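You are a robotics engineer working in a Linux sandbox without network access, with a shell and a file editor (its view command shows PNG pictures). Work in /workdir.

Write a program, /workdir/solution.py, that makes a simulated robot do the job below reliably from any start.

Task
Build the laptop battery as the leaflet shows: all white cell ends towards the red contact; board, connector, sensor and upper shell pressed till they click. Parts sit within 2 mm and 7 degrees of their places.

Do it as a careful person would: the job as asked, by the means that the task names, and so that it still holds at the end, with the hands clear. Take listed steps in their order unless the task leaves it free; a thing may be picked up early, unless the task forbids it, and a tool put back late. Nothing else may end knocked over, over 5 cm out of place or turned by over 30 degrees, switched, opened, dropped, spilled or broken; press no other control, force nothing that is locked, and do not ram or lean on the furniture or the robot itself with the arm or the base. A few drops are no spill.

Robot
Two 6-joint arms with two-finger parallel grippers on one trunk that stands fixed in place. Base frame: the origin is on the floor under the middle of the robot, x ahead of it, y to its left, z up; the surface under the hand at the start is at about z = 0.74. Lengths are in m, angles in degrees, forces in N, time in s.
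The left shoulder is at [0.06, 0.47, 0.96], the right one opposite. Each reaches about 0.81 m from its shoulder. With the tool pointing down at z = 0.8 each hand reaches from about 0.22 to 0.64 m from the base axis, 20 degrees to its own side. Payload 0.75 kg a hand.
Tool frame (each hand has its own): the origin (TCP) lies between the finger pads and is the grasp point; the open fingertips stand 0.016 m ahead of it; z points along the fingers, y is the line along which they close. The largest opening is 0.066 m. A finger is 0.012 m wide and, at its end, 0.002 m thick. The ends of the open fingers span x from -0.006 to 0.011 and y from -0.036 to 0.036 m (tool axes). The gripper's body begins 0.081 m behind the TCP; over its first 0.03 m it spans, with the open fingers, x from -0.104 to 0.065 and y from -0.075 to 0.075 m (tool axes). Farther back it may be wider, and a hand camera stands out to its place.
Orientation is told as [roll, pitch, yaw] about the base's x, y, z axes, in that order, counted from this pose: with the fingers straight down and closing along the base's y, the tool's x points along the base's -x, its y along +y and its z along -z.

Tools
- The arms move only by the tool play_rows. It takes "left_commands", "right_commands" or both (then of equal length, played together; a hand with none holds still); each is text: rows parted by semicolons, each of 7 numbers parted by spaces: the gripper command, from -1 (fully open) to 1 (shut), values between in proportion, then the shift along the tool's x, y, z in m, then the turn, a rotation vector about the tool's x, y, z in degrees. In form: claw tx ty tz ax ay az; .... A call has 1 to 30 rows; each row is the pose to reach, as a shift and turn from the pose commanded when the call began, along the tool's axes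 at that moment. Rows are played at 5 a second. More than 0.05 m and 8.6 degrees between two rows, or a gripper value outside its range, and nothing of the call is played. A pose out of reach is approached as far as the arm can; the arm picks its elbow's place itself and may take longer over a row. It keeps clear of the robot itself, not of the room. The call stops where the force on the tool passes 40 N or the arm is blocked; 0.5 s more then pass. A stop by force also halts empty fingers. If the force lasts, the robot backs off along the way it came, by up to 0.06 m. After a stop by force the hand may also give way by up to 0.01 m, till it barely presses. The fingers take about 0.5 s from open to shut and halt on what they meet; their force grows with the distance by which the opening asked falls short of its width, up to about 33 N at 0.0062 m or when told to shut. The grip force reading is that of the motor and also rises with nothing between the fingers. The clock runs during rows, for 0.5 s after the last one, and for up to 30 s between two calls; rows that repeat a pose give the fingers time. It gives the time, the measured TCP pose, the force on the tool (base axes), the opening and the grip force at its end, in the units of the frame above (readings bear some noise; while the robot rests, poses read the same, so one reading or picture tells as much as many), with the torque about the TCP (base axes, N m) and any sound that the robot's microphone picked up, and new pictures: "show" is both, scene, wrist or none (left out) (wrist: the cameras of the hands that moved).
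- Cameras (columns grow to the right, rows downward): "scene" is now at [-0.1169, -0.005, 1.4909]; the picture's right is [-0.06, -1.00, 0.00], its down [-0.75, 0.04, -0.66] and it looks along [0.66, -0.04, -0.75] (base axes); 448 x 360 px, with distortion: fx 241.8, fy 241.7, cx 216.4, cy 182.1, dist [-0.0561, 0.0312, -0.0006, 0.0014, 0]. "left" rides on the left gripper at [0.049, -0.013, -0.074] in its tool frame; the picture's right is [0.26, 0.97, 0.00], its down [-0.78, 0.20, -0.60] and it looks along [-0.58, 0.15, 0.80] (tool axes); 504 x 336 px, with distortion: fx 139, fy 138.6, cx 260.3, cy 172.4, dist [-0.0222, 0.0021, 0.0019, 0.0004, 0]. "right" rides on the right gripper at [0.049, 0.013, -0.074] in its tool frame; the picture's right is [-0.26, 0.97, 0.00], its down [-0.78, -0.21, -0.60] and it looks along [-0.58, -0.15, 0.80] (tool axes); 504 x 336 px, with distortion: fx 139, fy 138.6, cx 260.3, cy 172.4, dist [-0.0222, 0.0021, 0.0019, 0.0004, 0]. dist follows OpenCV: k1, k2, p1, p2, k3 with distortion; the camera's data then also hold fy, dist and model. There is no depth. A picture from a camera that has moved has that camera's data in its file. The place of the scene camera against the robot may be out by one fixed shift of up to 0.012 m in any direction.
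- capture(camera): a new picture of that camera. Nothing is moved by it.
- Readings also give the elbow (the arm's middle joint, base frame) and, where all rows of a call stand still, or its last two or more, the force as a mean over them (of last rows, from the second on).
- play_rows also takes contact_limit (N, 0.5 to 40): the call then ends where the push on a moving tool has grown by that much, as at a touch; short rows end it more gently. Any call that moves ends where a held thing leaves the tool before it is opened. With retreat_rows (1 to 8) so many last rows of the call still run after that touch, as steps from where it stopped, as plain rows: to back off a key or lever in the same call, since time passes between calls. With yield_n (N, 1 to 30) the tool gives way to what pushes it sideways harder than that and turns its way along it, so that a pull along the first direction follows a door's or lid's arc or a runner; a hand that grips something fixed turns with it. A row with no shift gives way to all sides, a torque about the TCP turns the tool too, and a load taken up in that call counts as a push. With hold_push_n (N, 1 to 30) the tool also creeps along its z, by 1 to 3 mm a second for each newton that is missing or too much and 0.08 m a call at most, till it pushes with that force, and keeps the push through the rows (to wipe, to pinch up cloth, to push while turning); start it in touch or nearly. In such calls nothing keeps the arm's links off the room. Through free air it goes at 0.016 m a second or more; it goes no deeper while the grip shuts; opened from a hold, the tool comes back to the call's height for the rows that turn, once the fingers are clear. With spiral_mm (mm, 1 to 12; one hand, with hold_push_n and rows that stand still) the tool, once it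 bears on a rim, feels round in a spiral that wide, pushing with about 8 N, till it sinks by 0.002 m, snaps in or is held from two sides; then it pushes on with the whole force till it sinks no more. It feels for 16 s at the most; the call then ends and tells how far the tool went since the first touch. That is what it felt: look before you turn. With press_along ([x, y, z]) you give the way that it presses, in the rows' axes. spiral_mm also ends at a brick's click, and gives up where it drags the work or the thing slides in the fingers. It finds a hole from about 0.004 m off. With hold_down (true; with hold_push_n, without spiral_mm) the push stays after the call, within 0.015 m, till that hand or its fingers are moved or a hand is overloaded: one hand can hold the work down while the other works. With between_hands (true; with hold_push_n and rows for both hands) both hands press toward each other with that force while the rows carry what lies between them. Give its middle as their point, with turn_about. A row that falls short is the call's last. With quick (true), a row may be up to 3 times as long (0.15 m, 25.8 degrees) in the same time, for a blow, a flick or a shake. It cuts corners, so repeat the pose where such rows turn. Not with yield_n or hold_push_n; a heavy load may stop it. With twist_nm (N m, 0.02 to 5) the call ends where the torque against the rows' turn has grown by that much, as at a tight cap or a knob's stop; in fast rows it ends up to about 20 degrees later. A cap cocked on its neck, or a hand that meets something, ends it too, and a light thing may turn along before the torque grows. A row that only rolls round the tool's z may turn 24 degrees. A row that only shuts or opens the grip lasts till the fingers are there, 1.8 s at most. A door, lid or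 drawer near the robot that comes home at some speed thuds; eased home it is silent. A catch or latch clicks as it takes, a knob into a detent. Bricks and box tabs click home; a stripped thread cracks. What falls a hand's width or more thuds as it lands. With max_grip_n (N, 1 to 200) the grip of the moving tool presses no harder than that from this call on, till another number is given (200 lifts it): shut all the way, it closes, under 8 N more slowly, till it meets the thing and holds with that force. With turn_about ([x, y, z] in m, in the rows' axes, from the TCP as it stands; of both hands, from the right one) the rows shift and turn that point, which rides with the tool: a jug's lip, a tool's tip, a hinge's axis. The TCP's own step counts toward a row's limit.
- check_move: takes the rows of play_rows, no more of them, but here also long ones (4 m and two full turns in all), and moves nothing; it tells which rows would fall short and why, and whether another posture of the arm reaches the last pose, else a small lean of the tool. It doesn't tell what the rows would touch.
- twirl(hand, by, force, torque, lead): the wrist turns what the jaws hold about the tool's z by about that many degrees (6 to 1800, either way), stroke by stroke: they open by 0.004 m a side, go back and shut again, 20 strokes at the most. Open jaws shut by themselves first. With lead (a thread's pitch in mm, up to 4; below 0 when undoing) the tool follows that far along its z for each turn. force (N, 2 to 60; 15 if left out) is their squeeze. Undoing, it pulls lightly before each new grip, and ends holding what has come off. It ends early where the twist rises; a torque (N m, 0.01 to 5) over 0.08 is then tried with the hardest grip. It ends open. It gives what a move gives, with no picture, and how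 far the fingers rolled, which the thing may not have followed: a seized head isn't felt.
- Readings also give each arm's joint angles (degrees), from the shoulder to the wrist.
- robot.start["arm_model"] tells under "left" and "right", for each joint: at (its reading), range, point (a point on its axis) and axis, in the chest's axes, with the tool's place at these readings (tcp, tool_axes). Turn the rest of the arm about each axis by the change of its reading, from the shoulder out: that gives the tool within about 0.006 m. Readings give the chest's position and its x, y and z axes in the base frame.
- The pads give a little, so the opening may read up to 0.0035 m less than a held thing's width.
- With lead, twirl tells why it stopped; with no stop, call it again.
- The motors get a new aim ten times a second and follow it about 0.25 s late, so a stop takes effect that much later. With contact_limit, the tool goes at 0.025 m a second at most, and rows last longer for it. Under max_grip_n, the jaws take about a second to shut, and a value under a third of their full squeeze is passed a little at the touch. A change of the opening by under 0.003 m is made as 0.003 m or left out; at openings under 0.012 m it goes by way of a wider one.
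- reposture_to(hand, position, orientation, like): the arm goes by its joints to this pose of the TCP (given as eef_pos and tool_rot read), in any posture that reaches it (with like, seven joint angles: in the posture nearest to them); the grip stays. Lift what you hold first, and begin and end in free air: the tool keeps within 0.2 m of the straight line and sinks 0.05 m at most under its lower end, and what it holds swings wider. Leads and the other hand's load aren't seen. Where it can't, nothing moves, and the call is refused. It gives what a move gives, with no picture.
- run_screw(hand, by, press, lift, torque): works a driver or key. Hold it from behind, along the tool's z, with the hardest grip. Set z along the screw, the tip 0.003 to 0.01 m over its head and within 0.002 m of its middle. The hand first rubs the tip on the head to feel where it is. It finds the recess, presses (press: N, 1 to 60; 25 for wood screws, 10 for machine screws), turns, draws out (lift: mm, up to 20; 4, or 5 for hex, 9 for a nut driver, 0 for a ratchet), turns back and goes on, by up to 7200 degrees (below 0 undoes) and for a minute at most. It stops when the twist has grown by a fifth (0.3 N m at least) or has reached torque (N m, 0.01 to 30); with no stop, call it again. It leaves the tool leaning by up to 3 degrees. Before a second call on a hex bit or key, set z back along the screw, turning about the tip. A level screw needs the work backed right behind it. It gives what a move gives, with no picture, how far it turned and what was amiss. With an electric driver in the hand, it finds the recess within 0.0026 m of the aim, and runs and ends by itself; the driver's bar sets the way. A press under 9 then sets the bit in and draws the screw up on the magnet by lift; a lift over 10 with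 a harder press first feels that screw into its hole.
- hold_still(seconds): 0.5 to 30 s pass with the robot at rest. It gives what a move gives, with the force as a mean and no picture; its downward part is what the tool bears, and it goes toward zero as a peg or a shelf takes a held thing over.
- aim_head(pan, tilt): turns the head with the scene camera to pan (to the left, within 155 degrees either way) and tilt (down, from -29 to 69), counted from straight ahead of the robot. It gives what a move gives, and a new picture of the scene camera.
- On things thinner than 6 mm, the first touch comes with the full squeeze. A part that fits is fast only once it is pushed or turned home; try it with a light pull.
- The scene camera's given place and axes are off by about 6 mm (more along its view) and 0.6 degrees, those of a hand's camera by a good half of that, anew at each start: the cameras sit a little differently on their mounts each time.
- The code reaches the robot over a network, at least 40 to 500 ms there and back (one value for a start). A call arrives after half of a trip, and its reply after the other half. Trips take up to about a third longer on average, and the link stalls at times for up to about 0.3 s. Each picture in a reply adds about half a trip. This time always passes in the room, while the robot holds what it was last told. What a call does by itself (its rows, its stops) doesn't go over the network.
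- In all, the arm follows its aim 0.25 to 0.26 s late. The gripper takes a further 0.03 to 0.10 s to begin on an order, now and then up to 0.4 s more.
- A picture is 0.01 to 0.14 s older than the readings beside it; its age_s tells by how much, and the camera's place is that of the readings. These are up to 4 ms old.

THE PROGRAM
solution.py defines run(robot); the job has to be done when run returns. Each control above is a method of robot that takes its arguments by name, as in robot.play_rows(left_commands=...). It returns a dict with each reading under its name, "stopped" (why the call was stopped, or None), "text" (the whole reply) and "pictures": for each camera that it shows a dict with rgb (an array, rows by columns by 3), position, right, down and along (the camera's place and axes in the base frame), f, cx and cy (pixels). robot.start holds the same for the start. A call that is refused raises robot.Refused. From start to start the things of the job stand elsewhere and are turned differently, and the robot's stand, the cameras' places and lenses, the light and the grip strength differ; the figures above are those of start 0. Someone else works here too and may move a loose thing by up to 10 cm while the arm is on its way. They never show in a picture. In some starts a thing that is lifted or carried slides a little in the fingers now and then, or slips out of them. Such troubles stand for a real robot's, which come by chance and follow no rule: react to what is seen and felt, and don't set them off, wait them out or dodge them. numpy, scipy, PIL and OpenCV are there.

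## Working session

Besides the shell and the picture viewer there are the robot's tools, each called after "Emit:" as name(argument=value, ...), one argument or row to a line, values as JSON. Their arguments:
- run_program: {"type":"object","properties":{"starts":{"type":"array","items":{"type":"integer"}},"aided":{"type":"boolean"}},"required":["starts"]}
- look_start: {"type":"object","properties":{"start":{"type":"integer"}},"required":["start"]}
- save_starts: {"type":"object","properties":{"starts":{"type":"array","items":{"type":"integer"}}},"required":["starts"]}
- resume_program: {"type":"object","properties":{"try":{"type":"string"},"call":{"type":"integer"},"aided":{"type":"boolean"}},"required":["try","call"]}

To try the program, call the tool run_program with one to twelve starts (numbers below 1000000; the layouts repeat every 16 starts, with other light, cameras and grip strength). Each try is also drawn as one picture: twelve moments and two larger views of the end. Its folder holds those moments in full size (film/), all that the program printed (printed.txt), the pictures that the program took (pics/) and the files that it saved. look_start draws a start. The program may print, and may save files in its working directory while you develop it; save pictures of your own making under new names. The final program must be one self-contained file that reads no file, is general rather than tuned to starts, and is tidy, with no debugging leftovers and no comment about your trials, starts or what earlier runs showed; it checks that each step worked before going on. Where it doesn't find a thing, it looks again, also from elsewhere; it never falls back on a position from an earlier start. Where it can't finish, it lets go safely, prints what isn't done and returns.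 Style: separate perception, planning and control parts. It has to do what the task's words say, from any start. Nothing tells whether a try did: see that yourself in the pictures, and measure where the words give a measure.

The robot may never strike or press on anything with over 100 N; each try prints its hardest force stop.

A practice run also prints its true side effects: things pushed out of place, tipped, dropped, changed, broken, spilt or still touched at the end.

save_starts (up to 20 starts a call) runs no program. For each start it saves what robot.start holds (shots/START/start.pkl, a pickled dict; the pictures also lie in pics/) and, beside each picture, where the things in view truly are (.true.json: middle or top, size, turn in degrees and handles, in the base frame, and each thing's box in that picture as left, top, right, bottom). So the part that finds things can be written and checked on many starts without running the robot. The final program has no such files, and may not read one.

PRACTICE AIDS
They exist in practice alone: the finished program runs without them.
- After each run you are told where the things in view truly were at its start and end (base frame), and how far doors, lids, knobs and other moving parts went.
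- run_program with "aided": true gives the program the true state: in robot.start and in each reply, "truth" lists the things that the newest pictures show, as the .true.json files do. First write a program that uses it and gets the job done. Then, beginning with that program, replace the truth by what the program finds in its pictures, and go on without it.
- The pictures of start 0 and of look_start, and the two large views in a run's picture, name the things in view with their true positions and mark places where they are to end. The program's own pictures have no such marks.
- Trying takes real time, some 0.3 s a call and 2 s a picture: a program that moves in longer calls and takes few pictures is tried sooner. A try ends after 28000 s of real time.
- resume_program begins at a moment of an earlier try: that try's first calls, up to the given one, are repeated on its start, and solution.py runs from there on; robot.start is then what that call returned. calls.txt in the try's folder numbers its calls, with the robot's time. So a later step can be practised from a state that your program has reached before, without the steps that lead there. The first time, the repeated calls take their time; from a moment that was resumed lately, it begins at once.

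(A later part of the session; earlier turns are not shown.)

```bash
cd /workdir && cat src/c_fit.py
```

```text
# ======================================================================================
# Perception: pictures, and the fitting of shapes to their edges
# ======================================================================================

class View:
    """One picture with its lens and the believed pose of its camera."""

    BLUR = 0.6

    def __init__(self, picture, gain=1.0):
        self.lens = np.array([[picture["f"], 0, picture["cx"]],
                              [0, picture["fy"], picture["cy"]], [0, 0, 1]])
        self.dist = np.array(picture["dist"], float)
        axes = np.array([picture["right"], picture["down"], picture["along"]], float).T
        self.told = pose(Rotation.from_matrix(axes).as_matrix(),
                         1000 * np.array(picture["position"]))
        self.pose = self.told.copy()
        self.rgb = np.asarray(picture["rgb"], np.float32) * np.float32(gain)
        self.height, self.width = self.rgb.shape[:2]
        self.arm = self.q = self.tool = self.gap = None

    def pixels(self, points):
        """Pixels of points that are given in the camera's frame."""
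        depth = np.maximum(points[..., 2], 1.0)
        x, y = points[..., 0] / depth, points[..., 1] / depth
        k1, k2, p1, p2, k3 = self.dist
        r2 = np.minimum(x * x + y * y, 9.0)
        gain = 1 + r2 * (k1 + r2 * (k2 + r2 * k3))
        u = x * gain + 2 * p1 * x * y + p2 * (r2 + 2 * x * x)
        v = y * gain + p1 * (r2 + 2 * y * y) + 2 * p2 * x * y
        return np.stack([u, v], -1) * self.lens.diagonal()[:2] + self.lens[:2, 2]

    def project(self, points):
        return self.pixels(apply(inv(self.pose), points))

    def rays(self, pixels):
        """Directions, in the base frame, in which pixels look."""
        flat = cv2.undistortPointsIter(np.array(pixels, float).reshape(-1, 1, 2), self.lens,
                                       self.dist, None, None, (3, 20, 1e-6)).reshape(-1, 2)
        return np.c_[flat, np.ones(len(flat))] @ self.pose[:3, :3].T

    def on_level(self, pixels, z):
        rays, eye = self.rays(pixels), self.pose[:3, 3]
        return eye + rays * ((z - eye[2]) / rays[:, 2:])

    def inside(self, pixels, margin=3):
        return ((pixels > margin) & (pixels < np.array([self.width, self.height]) - 1 - margin)).all(-1)

    @property
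    def hand(self):
        """The fingers that stand in the picture."""
        return [] if self.tool is None else fingers(self.tool, self.gap)

    @functools.lru_cache(maxsize=8)
    def slopes(self, smooth):
        """The picture's gradient (rows, columns, direction, colour), a pixel weight that
        evens out strong and faint edges, and the local brightness."""
        soft = cv2.GaussianBlur(self.rgb, (0, 0), smooth)
        slope = np.stack(np.gradient(soft, axis=(1, 0)), 2)
        step = np.sqrt((slope ** 2).sum((2, 3))) * np.float32(2.5 * self.width_of_edge(smooth))
        step = cv2.GaussianBlur(cv2.dilate(step, np.ones((5, 5))), (0, 0), 1.5)
        return slope, 1 / (step + 25), cv2.GaussianBlur(self.rgb.mean(2), (0, 0), 3)

    def width_of_edge(self, smooth):
        return np.sqrt(self.BLUR ** 2 + smooth ** 2 + 1 / 3)


def cast(bodies, eye, rays, shrink=0.0):
    """Depth and shaded colour of what rays meet among (shape, pose) pairs."""
    first = np.full(len(rays), np.inf)
    colour = np.tile(TABLE_TONE, (len(rays), 1))
    for shape, T in bodies:
        centre = T[:3, 3] - eye
        near = np.flatnonzero(centre @ centre - (rays @ centre) ** 2 / (rays ** 2).sum(1) < shape.radius ** 2)
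        if len(near):
            t, tone, normal = shape.cast(-centre @ T[:3, :3], rays[near] @ T[:3, :3], shrink)
            hit = t < first[near]
            first[near[hit]] = t[hit]
            colour[near[hit]] = tone[hit] * (0.6 + 0.4 * np.maximum(normal[hit] @ T[2, :3], 0))[:, None]
    return first, colour


class Outline:
    """Points along the visible edges of some bodies, grouped into short pieces, each with
    the contrast that the bodies' colours let one expect."""

    STEP, PIECE = 1.0, 9

    def __init__(self, view, bodies, others=(), reach=260.0):
        self.view = view
        self.eyes = [apply(inv(T), view.pose[:3, 3]) for _, T in bodies]
        edges = self.edges(bodies)
        probe = view.pixels(edges[:, :1] + np.linspace(0, 1, 9)[:, None] * np.diff(edges, axis=1))
        pace = np.linalg.norm(np.diff(probe, axis=1), axis=2).clip(1e-3, 150)
        run = np.c_[np.zeros(len(pace)), pace.cumsum(1)]
        count = np.ceil(run[:, -1] / self.STEP).astype(int)
        self.edge = np.repeat(np.arange(len(edges)), count)
        self.along = np.concatenate([np.interp((np.arange(n) + 0.5) / n * r[-1], r, np.linspace(0, 1, 9))
                                     for n, r in zip(count, run)])
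        self.part = 1.0 / count[self.edge]
        self.length = run[self.edge, -1] * self.part
        self.piece = self.edge * 1000 + np.concatenate([np.arange(n) * max(1, round(n / self.PIECE)) // n
                                                        for n in count])
        points = self.points(edges)
        self.keep((points[:, 2] > 12) & view.inside(view.pixels(points), 4)
                  & (np.linalg.norm(points, axis=1) < reach))
        eye, scene = view.pose[:3, 3], list(bodies) + list(others)
        rays = apply(view.pose, self.points(edges)) - eye
        self.keep(cast(scene, eye, rays, 0.03)[0] > 1)
        if not len(self.edge):
            self.expected = np.zeros((0, 3))
            return
        pixels, normals = self.locate(edges)
        first, count = np.unique(self.piece, return_index=True, return_counts=True)[1:]
        middle = first + count // 2
        ahead, behind = (cast(scene, eye, view.rays(pixels[middle] + side * normals[middle]))[1]
                         for side in (0.15, -0.15))
        self.expected = 2 * (ahead - behind) / (ahead + behind).mean(1, keepdims=True)

    def keep(self, chosen):
        self.edge, self.along = self.edge[chosen], self.along[chosen]
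        self.part, self.length = self.part[chosen], self.length[chosen]
        self.piece = np.unique(self.piece[chosen], return_inverse=True)[1]

    def edges(self, bodies):
        camera = inv(self.view.pose)
        return np.concatenate([apply(camera @ T, shape.outline(eye))
                               for (shape, T), eye in zip(bodies, self.eyes)])

    def points(self, edges, ahead=0.0):
        t = (self.along + ahead * self.part)[:, None]
        return edges[self.edge, 0] * (1 - t) + edges[self.edge, 1] * t

    def locate(self, edges):
        pixels = self.view.pixels(self.points(edges))
        run = self.view.pixels(self.points(edges, 0.1)) - pixels
        normals = run[:, ::-1] * [1, -1]
        return pixels, normals / (np.linalg.norm(normals, axis=1, keepdims=True) + 1e-12)

    def scores(self, points, normals, chosen, smooth):
        """From -1 to 1, for each of a stack of placings of the chosen points: how well the
        picture shows the expected contrasts there. Hue counts for more than shade."""
        view = self.view
        slope, weight, _ = view.slopes(smooth)
        wanted = 3 * self.expected - 2 * self.expected.mean(1, keepdims=True)
        wanted = (wanted / (np.linalg.norm(wanted, axis=1, keepdims=True) + 1))[self.piece[chosen]].astype(np.float32)
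        at = view.pixels(points).astype(np.float32)
        total = 0.0
        for k in (0, 1):
            seen = cv2.remap(slope[:, :, k] * weight[..., None], at, None, cv2.INTER_LINEAR)
            total += seen.reshape(len(at), -1) @ (wanted * normals[:, k:k + 1]).ravel()
        return total * 2.5 * view.width_of_edge(smooth) / (np.linalg.norm(wanted, axis=1).sum() + 1e-6)

    def agreement(self, bodies, smooth=0.6):
        if len(self.edge) < 10:
            return 0.0
        edges = self.edges(bodies)
        return float(self.scores(self.points(edges)[None], self.locate(edges)[1], slice(None), smooth)[0])

    def linearise(self, place, x, spread):
        """Some of the points, their normals, and how they move for each parameter's spread."""
        size = np.linalg.norm(self.expected, axis=1)[self.piece]
        chosen = np.flatnonzero(size >= min(0.3, np.median(size)))
        chosen = chosen[::1 + len(chosen) // 400]
        edges = self.edges(place(x))
        points, normals = self.points(edges)[chosen], self.locate(edges)[1][chosen]
        moves = np.stack([self.points(self.edges(place(x + 0.01 * e)))[chosen] - points for e in np.diag(spread)])
        across = ((self.view.pixels(points + moves) - self.view.pixels(points)) * normals).sum(2)
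        return chosen, points, normals, 100 * moves, 100 * across

    def equations(self, place, x, smooth):
        """Normal equations for a step of the parameters x of place(x). The picture's gradient
        is explained by blurred edges whose contrasts are solved for along with the step."""
        view, size = self.view, len(x)
        slope, weight, level = view.slopes(smooth)
        pixels, normals = self.locate(self.edges(place(x)))
        moves = np.stack([((view.pixels(self.points(self.edges(place(x + 0.01 * e)))) - pixels) * normals).sum(1)
                          for e in np.eye(size)], 1) * 100
        width = view.width_of_edge(smooth)
        radius = int(np.ceil(2.4 * width))
        grid = np.array([g for g in itertools.product(range(-radius, radius + 1), repeat=2)
                         if np.hypot(*g) <= radius + 0.5])
        near = np.rint(pixels).astype(int)[:, None] + grid
        offset = near - pixels[:, None]
        bell = np.exp(-(offset ** 2).sum(2) / (2 * width ** 2)) / (2 * np.pi * width ** 2)
        bell *= self.length[:, None] * view.inside(near, 0)
        flank = bell * (offset * normals[:, None]).sum(2) / width ** 2
        cells, row = np.unique(near[..., 1].clip(0, view.height - 1) * view.width
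                               + near[..., 0].clip(0, view.width - 1), return_inverse=True)
        row = (2 * row.reshape(bell.shape)[..., None] + [0, 1]).ravel()
        starts = np.arange(len(pixels) + 1) * 2 * len(grid)

        def spread(values):
            return sparse.csc_matrix(((values[..., None] * normals[:, None]).ravel(), row, starts),
                                     (2 * len(cells), len(pixels)))

        member = sparse.csr_matrix((np.ones(len(pixels)), self.piece, np.arange(len(pixels) + 1)))
        drawn, moved = (spread(bell) @ member).tocsr(), spread(flank)
        seen = slope.reshape(-1, 2, 3)[cells].reshape(-1, 3)
        even = np.repeat(weight.ravel()[cells], 2) * 3.3
        centre = near[:, len(grid) // 2]
        bright = member.T @ level[centre[:, 1].clip(0, view.height - 1),
                                  centre[:, 0].clip(0, view.width - 1)] / np.bincount(self.piece)
        likely = self.expected * bright[:, None]
        firm = 1 / (0.6 * np.linalg.norm(likely, axis=1) + 0.15 * bright + 3) ** 2
        trust = even
        for _ in range(2):
            weighted = sparse.diags(trust) @ drawn
            solver = splu((weighted.T @ weighted + sparse.diags(firm)).tocsc())
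            contrast = solver.solve(weighted.T @ (seen * trust[:, None]) + firm[:, None] * likely)
            left = seen - drawn @ contrast
            used, misfit = trust, (left ** 2).sum(1) * even ** 2
            trust = even / np.sqrt(1 + np.repeat(misfit[::2] + misfit[1::2], 2) * width ** 2 / 0.2)
        H, g = np.zeros((size, size)), np.zeros(size)
        for k in range(3):
            J = (moved @ (contrast[self.piece, k:k + 1] * moves)) * used[:, None]
            cross = weighted.T @ J
            H += J.T @ J - cross.T @ solver.solve(cross)
            g += J.T @ (left[:, k] * used)
        return H, g


class Fit:
    """Fits parameters, which are expected within `spread` of zero, to pictures. A sight is a
    view, a function from the parameters to (shape, pose) pairs, and bodies that may hide them."""

    def __init__(self, sights, spread, x=None, reach=260.0):
        self.sights, self.spread, self.reach = sights, np.asarray(spread, float), reach
        self.x = np.zeros(len(spread)) if x is None else np.array(x, float)
        self.information = np.zeros((len(spread), len(spread)))
        self.agreement = self.length = 0.0

    def outlines(self):
        found = [(Outline(view, place(self.x), others, self.reach), place) for view, place, others in self.sights]
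        return [(outline, place) for outline, place in found if len(outline.edge) >= 10]

    def search(self, scales=(3.0, 1.6, 0.8), swarm=1500):
        """Move to the best agreement that a swarm finds as it is narrowed scale by scale."""
        parts = [(outline, *outline.linearise(place, self.x, self.spread)) for outline, place in self.outlines()]
        if not parts:
            return self
        chance, size = np.random.default_rng(len(parts[0][2])), len(self.x)
        across = np.concatenate([part[-1] for part in parts], 1)
        steps = np.r_[np.zeros((1, size)), chance.normal(size=(swarm, size))]
        for scale in np.repeat(scales, 3):
            score = np.mean([outline.scores(points + np.tensordot(steps, moves, 1), normals, chosen, scale)
                             for outline, chosen, points, normals, moves, _ in parts], 0)
            best = steps[np.argsort(0.002 * ((steps + self.x / self.spread) ** 2).sum(1) - score)[:20]]
            tight = 4 * np.eye(size) + across @ across.T * size / (across.shape[1] * scale ** 2)
            noise = chance.normal(size=(300, size)) @ np.linalg.inv(np.linalg.cholesky(tight))
            steps = np.r_[best, np.repeat(best, 15, 0) + noise]
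        self.x = self.x + best[0] * self.spread
        return self

    def refine(self, smoothing=(1.0, 0.6)):
        prior = np.diag(self.spread ** -2.0)
        for smooth in smoothing:
            outlines = self.outlines()
            for _ in range(5 if outlines else 0):
                H, g = map(sum, zip(*(outline.equations(place, self.x, smooth) for outline, place in outlines)))
                step = np.linalg.solve(H + prior, g - prior @ self.x)
                self.x, self.information = self.x + 1.2 * step, H
                if step @ H @ step < 1.0:
                    break
        self.length = sum(len(outline.edge) for outline, _ in outlines)
        self.agreement = sum(len(outline.edge) * outline.agreement(place(self.x))
                             for outline, place in outlines) / max(self.length, 1)
        return self

    @property
    def covariance(self):
        return np.linalg.inv(self.information + np.diag(self.spread ** -2.0))
```

```bash
cd /workdir && cat src/d_detect.py src/d_find.py
```

```text
# ======================================================================================
# Perception: finding things anywhere on the table
# ======================================================================================

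def level(xs, ys, z):
    return np.stack(np.broadcast_arrays(xs[:, None], ys, z), -1)


def sample(view, image, points):
    """What an image that goes with the view holds at a grid of points; zero outside it."""
    points = apply(inv(view.pose), points)
    pixels = np.where(points[..., 2:] > 0.3 * np.abs(points).max(-1, keepdims=True), view.pixels(points), -9)
    return cv2.remap(image, pixels.astype(np.float32), None, cv2.INTER_LINEAR)


def tones(rgb):
    """Two colour ratios and, with less weight, the brightness."""
    logs = np.log(np.asarray(rgb, np.float32) + 12)
    return np.stack([logs[..., 0] - logs[..., 1], logs[..., 2] - logs[..., 1], 0.8 * logs.mean(-1)], -1)


def nearness(seen, colour):
    """From 0 to 1: how near tones are to a colour, told against the colour of the table."""
    own = tones(colour)
    width = 0.4 * np.linalg.norm(own - tones(TABLE_TONE))
    return np.exp(-((seen - own) ** 2).sum(-1) / (2 * width ** 2)).astype(np.float32)


def table_gain(view, shell):
    """The factors that give the table round the shell its usual colour."""
    colours = sample(view, view.rgb, apply(shell, level(np.arange(-170, 170, 5.0), np.arange(-420, 280, 5.0), 0.0)))
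    colours = colours[colours.mean(-1) > 70]
    return TABLE_TONE / np.median(colours, 0) if len(colours) > 300 else np.ones(3)


def likeness(view, body, others=(), slack=0.0):
    """How much a body, shifted by up to `slack` mm, brings the expected tones nearer to the
    picture: as a sum over pixels and as a share. None where too little of it shows."""
    shape, T = body
    corners = apply(inv(view.pose) @ T, np.concatenate(shape.corners))
    pixels = view.pixels(corners)
    if corners[:, 2].min() < 20 or view.inside(pixels).mean() < 0.5:
        return None
    step = np.ptp(pixels, axis=0).max() // 90 + 1
    pad = int(round(slack * view.lens[0, 0] / corners[:, 2].mean() / step))
    low = np.floor(pixels.min(0) - 4 * step)
    size = np.ceil((pixels.max(0) - low) / step + 4).astype(int)
    grid = low + step * (np.stack(np.meshgrid(*map(np.arange, 2 * size)), -1) / 2 - 0.25)
    rays, eye, fine = view.rays(grid), view.pose[:3, 3], grid.shape[:2]
    (depth, colour), (behind, backdrop) = cast([body], eye, rays), cast(others, eye, rays)
    shown = (depth < behind) & view.inside(grid, 0).ravel()
    if shown.sum() < max(24, 0.3 * np.isfinite(depth).sum()):
        return None
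    window = cv2.warpAffine(cv2.GaussianBlur(view.rgb, (0, 0), 0.4 * step) if step > 1 else view.rgb,
                            np.c_[step * np.eye(2), low - step * pad], tuple(size + 2 * pad),
                            flags=cv2.WARP_INVERSE_MAP | cv2.INTER_LINEAR, borderMode=cv2.BORDER_REPLICATE)

    def coarse(values):
        values = cv2.GaussianBlur(np.float32(values).reshape(*fine, -1), (0, 0), 1.5)
        return cv2.resize(values, tuple(size), interpolation=cv2.INTER_AREA)

    near = cv2.dilate(coarse(shown), np.ones((7, 7))) > 0.2
    bare = near & (coarse(np.isfinite(depth) | np.isfinite(behind)) < 0.05)
    if bare.any():
        backdrop[np.isinf(behind)] = np.median(window[pad:pad + size[1], pad:pad + size[0]][bare], 0)
    with_it, without = (tones(coarse(c))[near] for c in (np.where(shown[:, None], colour, backdrop), backdrop))
    seen = np.lib.stride_tricks.sliding_window_view(tones(window), near.shape + (3,))[:, :, 0]
    seen = seen[:, :, near].reshape(-1, *with_it.shape)
    misfit, plain = (((seen - expected) ** 2).sum((1, 2)) for expected in (with_it, without))
    best = (plain - misfit).argmax()
    return (plain[best] - misfit[best]) * step ** 2, 1 - misfit[best] / plain[best]


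def find_shell(view):
    """The pose of the lower shell by its looks from above, and how well they match."""
    step, eye = 3.0, view.pose[:3, 3]
    xs, ys = np.arange(180, 820, step), np.arange(-620, 620, step)
    plan = sample(view, view.rgb, level(xs, ys, TABLE_Z + 5))
    patch = level(np.arange(-49, 50, 1.0), np.arange(-139, 140, 1.0), TABLE_Z + 5)
    best = -1.0, None
    for yaw in (0, -6, 6, 180):
        rays = (patch + 450 * X - eye).reshape(-1, 3)
        T = shift(450, 0, TABLE_Z) @ turn(Z, yaw)
        looks = cast([(SHELL, T), (NEST, T)], eye, rays)[1].reshape(patch.shape).astype(np.float32)
        looks = cv2.resize(cv2.GaussianBlur(looks, (0, 0), 3), None, fx=1 / step, fy=1 / step, interpolation=cv2.INTER_AREA)
        _, score, _, (column, row) = cv2.minMaxLoc(cv2.matchTemplate(plan, looks, cv2.TM_CCOEFF_NORMED))
        if score > best[0]:
            best = score, shift(xs[row] + 48, ys[column] + 138, TABLE_Z) @ turn(Z, yaw)
    return best


class Survey:
    """Wide pictures of the table from many places, taken together."""

    STEP = 2.5
    XS, YS = np.arange(200, 800, STEP), np.arange(-600, 600, STEP)

    def __init__(self, views, known):
        self.views, self.known = views, known
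        self.open = [self.open_pixels(view, view.hand + known) for view in views]
        self.tones = [tones(view.rgb) for view in views]
        self.on_rest = cv2.blur(np.float32(self.plan(PINK, level(self.XS, self.YS, TABLE_Z + 6)) > 0.25), (17, 17))

    @staticmethod
    def open_pixels(view, bodies):
        """1 where a picture shows none of the bodies."""
        grid = np.stack(np.meshgrid(np.arange(1, view.width, 3), np.arange(1, view.height, 3)), -1)
        free = np.isinf(cast(bodies, view.pose[:3, 3], view.rays(grid))[0]).reshape(grid.shape[:2])
        return cv2.resize(cv2.erode(np.float32(free), np.ones((3, 3))), (view.width, view.height))

    def sharpness(self, view, points):
        """Pixels for each square mm of table at these points."""
        rays = points - view.pose[:3, 3]
        return view.lens[0, 0] ** 2 * np.abs(rays[..., 2]) / np.linalg.norm(rays, axis=-1) ** 3

    def plan(self, colour, points):
        """How much the pictures together show a colour at a grid of points."""
        total, weight = 0.0, 0.01
        for view, seen, free in zip(self.views, self.tones, self.open):
            trust = np.minimum(self.sharpness(view, points), 0.15) * sample(view, free, points)
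            total, weight = total + trust * sample(view, nearness(seen, colour), points), weight + trust
        return np.float32(total / weight)

    def marks(self, kind, count):
        """The likeliest places of a kind's mark, as poses."""
        colour, _, height, width, length = kind.mark
        points, half = level(self.XS, self.YS, TABLE_Z + height), np.array([width, length]) / 2
        plan, yaws, scores = self.plan(colour, points), np.arange(0, 180, 6), []
        span = np.arange(-int(half[1] / self.STEP) - 8, int(half[1] / self.STEP) + 9) * self.STEP
        for yaw in yaws:
            local = apply(turn(Z, -yaw), level(span, span, 0.0))[..., :2]

            def mean(centre, size):
                box = np.clip(0.5 - (np.abs(local - centre) - size).max(-1) / self.STEP, 0, 1)
                return cv2.filter2D(plan, -1, np.float32(box / box.sum()))

            flanks = [mean(side * (half + 7) * axis, np.where(axis, 3, half)) for axis in np.eye(2) for side in (-1, 1)]
            scores.append(mean(0, half) - 0.5 * np.max(flanks, 0) - 0.6 * np.mean(flanks, 0))
        best, yaw = np.max(scores, 0), yaws[np.argmax(scores, 0)]
        if kind in CONTACTS:
            best *= 1 + 3 * self.on_rest
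        for _ in range(count):
            cell = np.unravel_index(best.argmax(), best.shape)
            mark = shift(points[cell]) @ turn(Z, yaw[cell])
            yield mark, float(self.on_rest[cell]) * (kind in CONTACTS)
            best[(np.abs(apply(inv(mark), points)[..., :2]) < half * (1, 1.5) + (6, 0)).all(-1)] = -1

    def judge(self, kind, mark, rests):
        """The share of the pictures' tones that a part at a mark explains at best, and its pose."""
        spot = mark[None, None, :3, 3]
        worth = [float((self.sharpness(view, spot) * sample(view, free, spot))[0, 0])
                 for view, free in zip(self.views, self.open)]
        views = [self.views[k] for k in np.argsort(worth)[::-1][:3] if worth[k] > 0]
        best = -1.0, mark
        for rest in rests:
            T = mark @ rest @ shift(np.negative(kind.mark[1]))
            T[2, 3] = TABLE_Z + (6 if rest is UPRIGHT else 2) + np.abs(T[2, :3]) @ kind.half
            shares = [likeness(view, (kind.shape, T), view.hand + self.known, 6) for view in views]
            shares = [share[1] for share in shares if share]
            if shares and np.median(shares) > best[0]:
                best = np.median(shares), T
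        return best

    def find(self, kind, count, rests):
        """Scores and poses of things that may be parts of a kind, the best first."""
        found = [(self.judge(kind, mark, rests), bonus) for mark, bonus in self.marks(kind, count)]
        return sorted(((share + 0.4 * bonus, T) for (share, T), bonus in found), key=lambda one: -one[0])
# ======================================================================================
# Perception: what is known of the things on the table
# ======================================================================================

class Part:
    """One part: loose, held by an arm, or seated in the lower shell."""

    def __init__(self, kind, T):
        self.kind, self.lying = kind, T
        self.holder = self.in_hand = None
        self.seated, self.failed = False, []

    @property
    def pose(self):
        return self.holder.tool @ self.in_hand if self.holder else self.lying


def calibrate_camera(arm, views):
    """Find how the camera truly sits on the hand, from the fingers in its pictures."""
    def sight(view):
        return view, lambda x: fingers(view.pose @ inv(arm.mount @ from_vector(x)), view.gap), ()

    fit = Fit([sight(view) for view in views], [3, 3, 9, 0.35, 0.35, 0.35]).search().search((1.6, 0.8), 300).refine()
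    trace_fit("mount " + arm.side, fit)  #dev
    arm.mount = arm.mount @ from_vector(fit.x)
    return fit.agreement


class Bench:
    """The lower shell in its nest, which all positions are told against, and the parts."""

    def __init__(self):
        self.shell, self.play, self.parts = None, np.zeros(3), []

    def seat(self, place):
        return self.shell @ place

    def nest(self, play):
        return self.shell @ from_vector([play[0], play[1], 0, 0, 0, play[2]])

    def around(self, view, but=None):
        """The bodies that may hide something in a hand's picture, or lie behind it."""
        return fingers(view.tool, view.gap) + [(part.kind.shape, part.pose) for part in self.parts if part is not but]

    def register(self, view, wide=False):
        """Correct an arm's calibration by the shell and its nest in one of its pictures."""
        arm = view.arm
        tool, doubt = arm.place(view).tool, arm.calibration.doubt()

        def place(x):
            back = about(tool, -doubt @ x[:6])
            return [(SHELL, back @ self.shell), (NEST, back @ self.nest(self.play + x[6:]))]

        fit = Fit([(view, place, self.around(view))], [1] * 6 + [0.3, 0.3, 0.1], reach=330.0 if wide else 240.0)
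        if wide:
            fit.search((6.0, 3.0, 1.6), 4000)
        fit.search((1.6, 0.8), 300).refine()
        trace_fit("shell " + arm.side, fit)  #dev
        if fit.agreement < 0.2 or fit.length < 300:
            return False
        found = np.linalg.solve(doubt, to_vector(inv(from_vector(-doubt @ fit.x[:6]))))
        floor = np.linalg.inv(doubt) * 0.05
        covariance = np.linalg.inv(np.eye(6) + np.linalg.inv(4 * fit.covariance[:6, :6] + floor @ floor.T))
        arm.calibration.learn(found, covariance)
        self.play = (self.play + fit.x[6:]).clip(-1.5, 1.5)
        arm.place(view)
        return True

    def locate(self, part, views, spread):
        """Fit a part that lies free to pictures of it."""
        start = part.lying
        centre = shift(start[:3, 3])

        def place(x):
            return [(part.kind.shape, about(centre, x) @ start)]

        sights = [(view, place, self.around(view, part) + [(SHELL, self.shell)]) for view in views]
        fit = Fit(sights, spread).search(swarm=600).refine()
        trace_fit("locate " + part.kind.name, fit)  #dev
        part.lying = place(fit.x)[0][1]
        return fit

    def locate_held(self, part, view, spread):
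        """Fit the way in which a part sits in the fingers; the spread is told at their tips."""
        start = part.in_hand

        def place(x):
            return [(part.kind.shape, view.tool @ about(TIP, x) @ start)]

        fit = Fit([(view, place, self.around(view, part) + [(SHELL, self.shell)])], spread).search(swarm=400).refine()
        trace_fit("held " + part.kind.name, fit)  #dev
        part.in_hand = about(TIP, fit.x) @ start
        return fit

    def locate_offered(self, part, taker, views, spread):
        """Where the taking arm sees a part that the other hand holds, told in its own calibration."""
        giver, start = part.holder, part.lying
        centre = shift(start[:3, 3])

        def place(x):
            T = about(centre, x[:6]) @ start
            return [(part.kind.shape, T)] + fingers(T @ inv(about(TIP, x[6:]) @ part.in_hand), giver.gap + 1)

        fit = Fit([(view, place, fingers(view.tool, view.gap)) for view in views],
                  np.r_[spread, 0.7, 0.3, 0.7, 2, 2, 1]).search().refine()
        trace_fit("offered " + part.kind.name, fit)  #dev
        part.lying = place(fit.x)[0][1]
        return fit
```

```bash
cd /workdir && cat src/e_kin.py src/f_plan.py src/g_arm.py
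```

```text
# ======================================================================================
# Kinematics, and where the tool truly is
# ======================================================================================

class Chain:
    """Kinematics of one arm. The joints are waist, shoulder, elbow, forearm roll, wrist
    pitch and wrist roll; all functions take stacks of postures or poses."""

    UPPER, FORE, HAND = np.array([59.5, 0.0, 300.0]), 300.0, 200.0
    LOW = np.array([-170, -100, 24, -170, 10, -171])
    HIGH = np.array([170, 68.5, 170, 170, 122, 171])

    def __init__(self, shoulder):
        self.shoulder = np.asarray(shoulder, float)

    @staticmethod
    def spin(axis, angles):
        c, s = np.cos(np.radians(angles)), np.sin(np.radians(angles))
        i, j = (axis + 1) % 3, (axis + 2) % 3
        R = np.zeros(np.shape(angles) + (3, 3))
        R[..., axis, axis], R[..., i, i], R[..., j, j], R[..., j, i], R[..., i, j] = 1, c, c, s, -s
        return R

    def forward(self, q):
        q = np.moveaxis(np.asarray(q, float), -1, 0)
        waist = self.spin(2, q[0])
        fore = waist @ self.spin(1, q[1] + q[2])
        R = fore @ self.spin(2, q[3]) @ self.spin(1, q[4]) @ self.spin(2, q[5])
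        T = np.zeros(R.shape[:-2] + (4, 4))
        T[..., :3, :3], T[..., 3, 3] = R, 1
        T[..., :3, 3] = (self.shoulder + waist @ self.spin(1, q[1]) @ self.UPPER
                         + self.FORE * fore[..., 2] + self.HAND * R[..., 2])
        return T

    def inverse(self, T):
        """Postures for tool poses. A pose beyond the reach gives an elbow below its range."""
        R = T[..., :3, :3]
        x, y, z = np.moveaxis(T[..., :3, 3] - self.HAND * R[..., 2] - self.shoulder, -1, 0)
        upper, offset = np.linalg.norm(self.UPPER), np.arctan2(self.UPPER[0], self.UPPER[2])
        cos = ((x * x + y * y + z * z - upper ** 2 - self.FORE ** 2) / (2 * upper * self.FORE)).clip(-1, 1)
        bend = np.arccos(cos)
        lift = np.arctan2(np.hypot(x, y), z) - np.arctan2(self.FORE * np.sin(bend), upper + self.FORE * cos)
        waist, shoulder, elbow = np.degrees([np.arctan2(y, x), lift - offset, bend + offset])
        M = np.swapaxes(self.spin(2, waist) @ self.spin(1, shoulder + elbow), -1, -2) @ R
        wrist = np.degrees([np.arctan2(M[..., 1, 2], M[..., 0, 2]), np.arccos(M[..., 2, 2].clip(-1, 1)),
                            np.arctan2(M[..., 2, 1], -M[..., 2, 0])])
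        return np.stack([waist, shoulder, elbow, *wrist], -1)

    def margin(self, q):
        """Degrees that are left to the nearest joint limit."""
        return np.minimum(q - self.LOW, self.HIGH - q).min(-1)


class Calibration:
    """A Kalman filter for how the true tool pose differs from the read one: joint offsets, a
    shift of the shoulder and of the tool, sag, and a rest that holds only near one posture."""

    LASTING = np.array([1.4, 0.4, 0.5, 3.0, 2.5, 2.5, 10.0, 10.0, 3.0, 1.0, 0.7, 1.0, 0.4, 0.4, 0.5])
    LOCAL = np.array([0.7, 0.7, 0.7, 0.3, 0.3, 0.3])

    def __init__(self, chain):
        self.chain, self.q = chain, np.zeros(6)
        self.x = np.zeros(21)
        self.P = np.diag(np.r_[self.LASTING, self.LOCAL] ** 2)

    @staticmethod
    def offsets(q, x):
        upper, fore, hand = np.sin(np.radians([q[..., 1], q[..., 1] + q[..., 2], q[..., 1] + q[..., 2] + q[..., 4]]))
        load = np.stack([0 * fore, 0.6 * (upper + fore) - 1, fore - 1, 0 * fore, hand, 0 * fore], -1)
        return x[:6] + load * x[[12, 12, 13, 13, 14, 14]]

    def tool(self, q, x=None):
        """The true tool pose at these joint readings."""
        x = self.x if x is None else x
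        return shift(x[6:9]) @ self.chain.forward(q + self.offsets(q, x)) @ shift(x[9:12]) @ from_vector(x[15:])

    def posture(self, T):
        """The joint readings at which the tool truly has that pose."""
        x = self.x
        q = self.chain.inverse(shift(-x[6:9]) @ T @ inv(shift(x[9:12]) @ from_vector(x[15:])))
        return q - self.offsets(q - self.offsets(q, x), x)

    def margin(self, T):
        return self.chain.margin(self.posture(T))

    def move_to(self, q):
        keep = np.r_[np.ones(15), np.full(6, np.exp(-np.linalg.norm((q - self.q) / [20, 20, 30, 60, 60, 90])))]
        self.q, self.x = q, self.x * keep
        self.P = self.P * np.outer(keep, keep) + np.diag(np.r_[np.zeros(15), self.LOCAL ** 2] * (1 - keep ** 2))

    def jacobian(self):
        back = inv(self.tool(self.q))
        return np.array([to_vector(back @ self.tool(self.q, self.x + 0.01 * e)) for e in np.eye(21)]).T * 100

    def doubt(self):
        """A matrix that turns six unit normal numbers into an error of the tool pose."""
        J = self.jacobian()
        return np.linalg.cholesky(J @ self.P @ J.T + np.eye(6) * 0.02 ** 2)

    def learn(self, found, covariance):
        """Take in what a picture told about those six numbers."""
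        gain = self.P @ self.jacobian().T @ np.linalg.inv(self.doubt()).T
        self.x = self.x + gain @ found
        self.P = self.P - gain @ (np.eye(6) - covariance) @ gain.T


class Lag:
    """A Kalman filter for how far each joint rests from its command: it sags under the arm's
    weight, and friction holds it back against the way that it last went."""

    USUAL = np.array([[0, 0, 0.08, 0], [0, -1.0, 0.15, 0.85], [0, -0.4, 0.2, 0.2],
                      [0, 0, 0.12, 0], [0, -0.1, 0.23, 0], [0, 0, 0.14, 0]])
    DOUBT = np.array([[0.1, 0, 0.1, 0], [0.2, 0.7, 0.1, 0.3], [0.2, 0.4, 0.1, 0.15],
                      [0.1, 0, 0.1, 0], [0.2, 0.3, 0.1, 0], [0.1, 0, 0.1, 0]])

    def __init__(self):
        self.x, self.P = self.USUAL.copy(), self.DOUBT[:, None] ** 2 * np.eye(4)

    @staticmethod
    def terms(q, way):
        upper, fore, hand = np.sin(np.radians([q[1] + 11, q[1] + q[2], q[1] + q[2] + q[4]]))
        load = np.array([0, 0.7 * upper + 0.3 * fore, fore, 0, hand, 0])
        return np.c_[np.ones(6), load, way, way * load]

    def expected(self, q, way):
        return (self.terms(q, way) * self.x).sum(1)

    def learn(self, q, way, lag, travelled):
        self.P = self.P + np.diag([1, 0, 0.05, 0]) * (0.07 ** 2 + 0.1 ** 2 * min(travelled / 20, 1))
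        terms = self.terms(q, way)
        spread = np.einsum("jab,jb->ja", self.P, terms)
        gain = spread / ((spread * terms).sum(1, keepdims=True) + 0.15 ** 2)
        self.x = self.x + gain * np.clip(lag - self.expected(q, way), -1, 1)[:, None]
        self.P = self.P - gain[:, :, None] * spread[:, None]
# ======================================================================================
# Planning: grasps, room for the hand, and ways through the air
# ======================================================================================

def finger_points():
    """Points on the surface of one shut finger."""
    return np.array([(x, y, z) for z in (16, 13, 10, 7, 3, -2, -8, -16, -26, -38, -55)
                     for x in np.linspace(max(-2.1 - 0.37 * (16 - z), -25.6), 7.8 + 0.19 * (16 - z) + 5 * (z < -40), 4)
                     for y in (0.1 + 0.102 * (16 - z), 1.5 + 0.44 * (16 - max(z, -38)))])


FINGER_POINTS = finger_points()
BODY = Shape().box((-104, 68), (-75, 75), (-125, -79), BLACK).box((-45, 45), (-45, 45), (-240, -111), BLACK)
BODY_POINTS = np.array([(x, y, z) for x in np.linspace(-104, 68, 8) for y in np.linspace(-75, 75, 7)
                        for z in (-79, -125)] + [(x, y, z) for x in (-45, 45) for y in (-45, 45) for z in (-170, -240)])


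def finger_cloud(openings):
    """The points of both fingers, for each opening."""
    one = FINGER_POINTS + np.multiply.outer(np.asarray(openings, float) / 2, Y)[..., None, :]
    return np.concatenate([one, one * [1, -1, 1]], -2)


def hand_solids(tool, opening):
    return fingers(tool, opening) + [(BODY, tool)]


def clearance(points, solids):
    """The least distance of each set of points from the table and from (shape, pose) solids."""
    least = points[..., 2].min(-1) - TABLE_Z
    low, high = points.reshape(-1, 3).min(0) - 15, points.reshape(-1, 3).max(0) + 15
    for shape, T in solids:
        corners = apply(T, np.concatenate(shape.corners))
        if (corners.max(0) > low).all() and (corners.min(0) < high).all():
            least = np.minimum(least, shape.clearance(apply(inv(T), points)).min(-1))
    return least


def pointing(tip, yaw=0.0, lean=0.0, towards=0.0):
    """The tool pose with the fingertips at a place, pointing down and, by lean, towards a heading."""
    return shift(tip) @ turn(Z, towards) @ turn(Y, -lean) @ turn(Z, yaw - towards) @ DOWN @ inv(TIP)


class Grasps:
    """The ways to hold a kind of part: tool poses in the part's frame, with the width between
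    the fingers and a cost for being off the middle or aslant."""

    def __init__(self, kind):
        half, found = kind.half, []
        for close, entry, side in itertools.product(range(3), range(3), (-1, 1)):
            if close == entry or half[close] > 29 or (kind in (CELL, LID) and (close, entry, side) != (0, 2, 1)):
                continue
            along = 3 - close - entry
            last = half[along] - 5
            offsets = [0, -last, last] if last < 15 else [k * d for d in range(0, int(last) + 1, 10) for k in {1, -1 if d else 1}]
            across, normal = np.eye(3)[close], side * np.eye(3)[entry]
            for lean, offset, flip in itertools.product(range(-40, 41, 10), offsets, (-1, 1)):
                corner = 5 * abs(np.sin(np.radians(lean)))
                depth = min({CELL: 12.0, LID: 9.0}.get(kind, 7.0), 2 * half[entry] - 0.6 - corner)
                ahead = apply(turn(across, lean), -normal)
                tip = normal * (half[entry] - depth) + offset * np.eye(3)[along]
                axes = np.c_[np.cross(flip * across, ahead), flip * across, ahead]
                slant = lean * abs(lean) / 35 ** 2 if half[entry] > 4 else lean * abs(lean) / 25 ** 2
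                found.append((pose(axes, tip) @ inv(TIP), 2 * half[close], abs(slant) + (offset / (half[along] + 10)) ** 2))
        self.tools, self.widths, self.costs = map(np.array, zip(*found))


GRASPS = {kind: Grasps(kind) for kind in KINDS}


def spread_for(width):
    """The opening with which fingers come to a part of that width."""
    return np.minimum(width + 12, OPEN)


class Planner:
    """Plans within what the bench knows."""

    def __init__(self, bench, arms):
        self.bench, self.arms = bench, arms

    def other(self, arm):
        return self.arms[1] if arm is self.arms[0] else self.arms[0]

    def solids(self, but=None):
        return [(SHELL_SOLID, self.bench.shell)] + [(part.kind.solid, part.pose) for part in self.bench.parts
                                                    if part is not but and not part.holder]

    def stand_cost(self, arm, tools, openings, but=None, tight=0.3):
        """What it costs to have the tool at these poses; infinite where it cannot be."""
        margin = np.minimum(arm.calibration.margin(tools), arm.calibration.margin(shift(0, 0, 20) @ tools) + 1)
        cost = np.full(len(tools), np.inf)
        able = np.flatnonzero((margin > 2) & (tools[:, 2, 2] < -0.66))
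        if len(able):
            solids, chosen = self.solids(but), tools[able]
            near = finger_cloud(np.broadcast_to(openings, len(tools))[able])
            floor = apply(chosen, near)[..., 2].min(1) - TABLE_Z
            tips = clearance(apply(chosen, near) + [0, 0, 0], solids)
            body = clearance(apply(chosen, BODY_POINTS), solids)
            beside = np.where(tips < floor - 1e-6, tips, 9.0)
            cost[able] = np.where((floor > -2.5) & (beside > tight) & (body > 6),
                                  1.5 / (1 + np.abs(beside)) ** 2 + 8 / np.abs(body) + 3 / margin[able]
                                  + 3 * (1 + chosen[:, 2, 2]), np.inf)
        return cost

    def route(self, arm, goal, opening=None):
        """Joint postures from where the arm is to a pose, high enough to pass over everything."""
        start, end = arm.q, arm.calibration.posture(goal)
        for height in (40, 80, 130):
            vias = [start, self.raised(arm, start, height), self.raised(arm, end, height), end]
            path = np.concatenate([self.joint_steps(arm, a, b) for a, b in zip(vias, vias[1:])])
            return path

    @staticmethod
    def raised(arm, q, height):
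        """The posture with the shoulder drawn back till the hand is that high over the table."""
        q = np.array(q)
        while q[1] > -30 and apply(arm.calibration.tool(q), [[3, 0, 16]])[0, 2] < TABLE_Z + 60 + height:
            q[1] -= 1
        return q

    @staticmethod
    def joint_steps(arm, a, b):
        sweep = arm.chain.forward(a + np.linspace(0, 1, 13)[:, None] * (b - a))
        length, angle = np.sum([distance(A, B) for A, B in zip(sweep, sweep[1:])], 0)
        count = int(max(length / 40, angle / 7.5)) + 1
        return a + np.linspace(0, 1, count + 1)[1:, None] * (b - a)

    @staticmethod
    def hands_apart(giving, width, taking, other_width):
        """How much room two hands leave each other on one part, while either is open."""
        room = np.inf
        for hands in (((giving, width), (taking, spread_for(other_width))),
                      ((giving, spread_for(width)), (taking, other_width))):
            for (tool, opening), other in itertools.permutations(hands):
                for shape, T in hand_solids(*other):
                    local, big = inv(T) @ tool, shape is BODY
                    room = min(room, shape.clearance(apply(local, finger_cloud(opening))).min() - 6 * big,
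                               shape.clearance(apply(local, BODY_POINTS)).min() - 6 - 6 * big)
        return room

    def meeting(self, giver, giving, taking):
        """A pose in the air for a part, at which both hands can hold it; or None."""
        chance, taker = np.random.default_rng(0), self.other(giver)
        poses = np.tile(np.eye(4), (6000, 1, 1))
        poses[:, :3, :3] = Rotation.random(len(poses), chance).as_matrix()
        poses[:, :3, 3] = chance.uniform((330, -50, 890), (430, 50, 980), (len(poses), 3))
        cost = np.zeros(len(poses))
        for arm, grasp in (giver, giving), (taker, taking):
            tools = poses @ grasp
            margin = np.minimum(arm.calibration.margin(tools), arm.calibration.margin(tools @ shift(0, 0, -50)))
            able = (margin > 6) & (tools[:, 2, 2] < -0.2) & (tools[:, 1, 2] * arm.sign < -0.3)
            cost += np.where(able, 10 / np.abs(margin) + (1 + tools[:, 2, 2]) ** 2 + abs(tools[:, 0, 2] - 0.2), np.inf)
        return poses[cost.argmin()] if np.isfinite(cost.min()) else None
# ======================================================================================
# Control of one arm
# ======================================================================================

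class Trouble(Exception):
    """A step did not go as planned."""


class Arm:
    """Moves one arm so that its tool truly gets where it is wanted, and takes its pictures."""

    def __init__(self, robot, side):
        self.robot, self.side, self.sign = robot, side, 1 if side == "left" else -1
        shoulder = np.add(robot.start["chest position"], robot.start["arm_model"][side]["point"][1])
        self.chain = Chain(1000 * shoulder)
        self.calibration, self.lag = Calibration(self.chain), Lag()
        self.way, self.opening, self.command = np.zeros(6), OPEN, None
        self.read(robot.start)
        self.mount, self.blur = inv(self.told) @ View(robot.start["pictures"][side]).told, 0.6
        self.clicks = 0

    def read(self, reply):
        turned = Rotation.from_euler("xyz", reply[self.side + "_tool_rot"], degrees=True).as_matrix()
        self.told = pose(turned, 1000 * np.array(reply[self.side + "_eef_pos"])) @ DOWN
        self.q = self.chain.inverse(self.told)
        self.gap = 1000 * reply[self.side + "_finger_gap"]
        self.calibration.move_to(self.q)
        self.reply = reply

    @property
    def tool(self):
        return self.calibration.tool(self.q)

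    def anchor(self):
        """Rows count from the commanded pose, which is known only after a move to a given pose."""
        self.command = shift(0, 0, 5) @ self.told
        while self.chain.margin(self.chain.inverse(self.command)) < 1:
            self.command = shift(2 * unit(self.chain.shoulder - self.command[:3, 3])) @ self.command
        angles = Rotation.from_matrix((self.command @ DOWN)[:3, :3]).as_euler("xyz", degrees=True)
        self.read(self.robot.reposture_to(hand=self.side, position=self.command[:3, 3] / 1000, orientation=angles,
                                          like=self.reply[self.side + "_joint angles"]))

    def commands(self, postures):
        """Commanded poses, near enough to each other, that make up for sag and friction."""
        poses, last = [self.command], self.q
        for q in postures:
            self.way = np.where(abs(q - last) > 0.04, np.sign(q - last), self.way)
            goal = np.clip(q + self.lag.expected(q, self.way), Chain.LOW - 3, Chain.HIGH + 2)
            poses += between(poses[-1], self.chain.forward(goal), 48, 8.4)
            last = q
        return poses[1:]

    def run(self, postures, rest=1, free=True, show=False):
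        """Pass through joint postures. In free air, the rest of the lag is learnt."""
        if self.command is None:
            self.anchor()
        start, poses = self.q, self.commands(postures)
        poses += [poses[-1] if poses else self.command] * (rest + show)
        while poses:
            steps = [to_vector(inv(self.command) @ T) for T in poses[:20]]
            rows = ";".join("%.4f %.6f %.6f %.6f %.4f %.4f %.4f" % (1 - 2 * self.opening / OPEN, *v[:3] / 1000, *v[3:])
                            for v in steps)
            self.command, poses = poses[len(steps) - 1], poses[len(steps):]
            extra = {"show": "wrist"} if show and not poses else {}
            reply = self.robot.play_rows(**{self.side + "_commands": rows}, **extra)
            self.read(reply)
            trace_call(self, free)  #dev
            self.clicks += "click" in reply["text"]
            if reply["stopped"]:
                self.command = None
                raise Trouble("the %s arm was stopped: %s" % (self.side, reply["stopped"]))
        if free and len(postures):
            self.lag.learn(self.q, self.way, self.chain.inverse(self.command) - self.q, abs(self.q - start).max())
        return self.view() if show else None

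    def view(self):
        picture = self.reply["pictures"].get(self.side) or self.robot.capture(camera=self.side)["pictures"][self.side]
        view = View(picture, self.blur)
        view.arm, view.q, view.gap = self, self.q, self.gap
        return self.place(view)

    def place(self, view):
        """Give one of this arm's pictures its pose, by what is now known of the arm."""
        self.calibration.move_to(view.q)
        view.tool = self.calibration.tool(view.q)
        view.pose = view.tool @ self.mount
        return view

    def through(self, poses, **how):
        """Pass through true tool poses."""
        return self.run(self.calibration.posture(np.array(poses)), **how)

    def move(self, goal, step=30.0, **how):
        return self.through(between(self.tool, goal, step), **how)

    def miss(self, goal, point=TIP):
        """From where a point of the tool is to where it would be at the goal."""
        return (goal @ point)[:3, 3] - (self.tool @ point)[:3, 3]

    def settle(self, goal, tolerance=0.8, point=TIP, tries=4):
        """The joints stick and slip, so a pose is approached again until it is met."""
        for _ in range(tries):
            if np.linalg.norm(self.miss(goal, point) / tolerance) < 1:
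                return True
            self.move(goal)
        return np.linalg.norm(self.miss(goal, point) / tolerance) < 1

    def grip(self, opening, rest=2, show=False):
        self.opening = opening
        return self.run([], rest, show=show)
```

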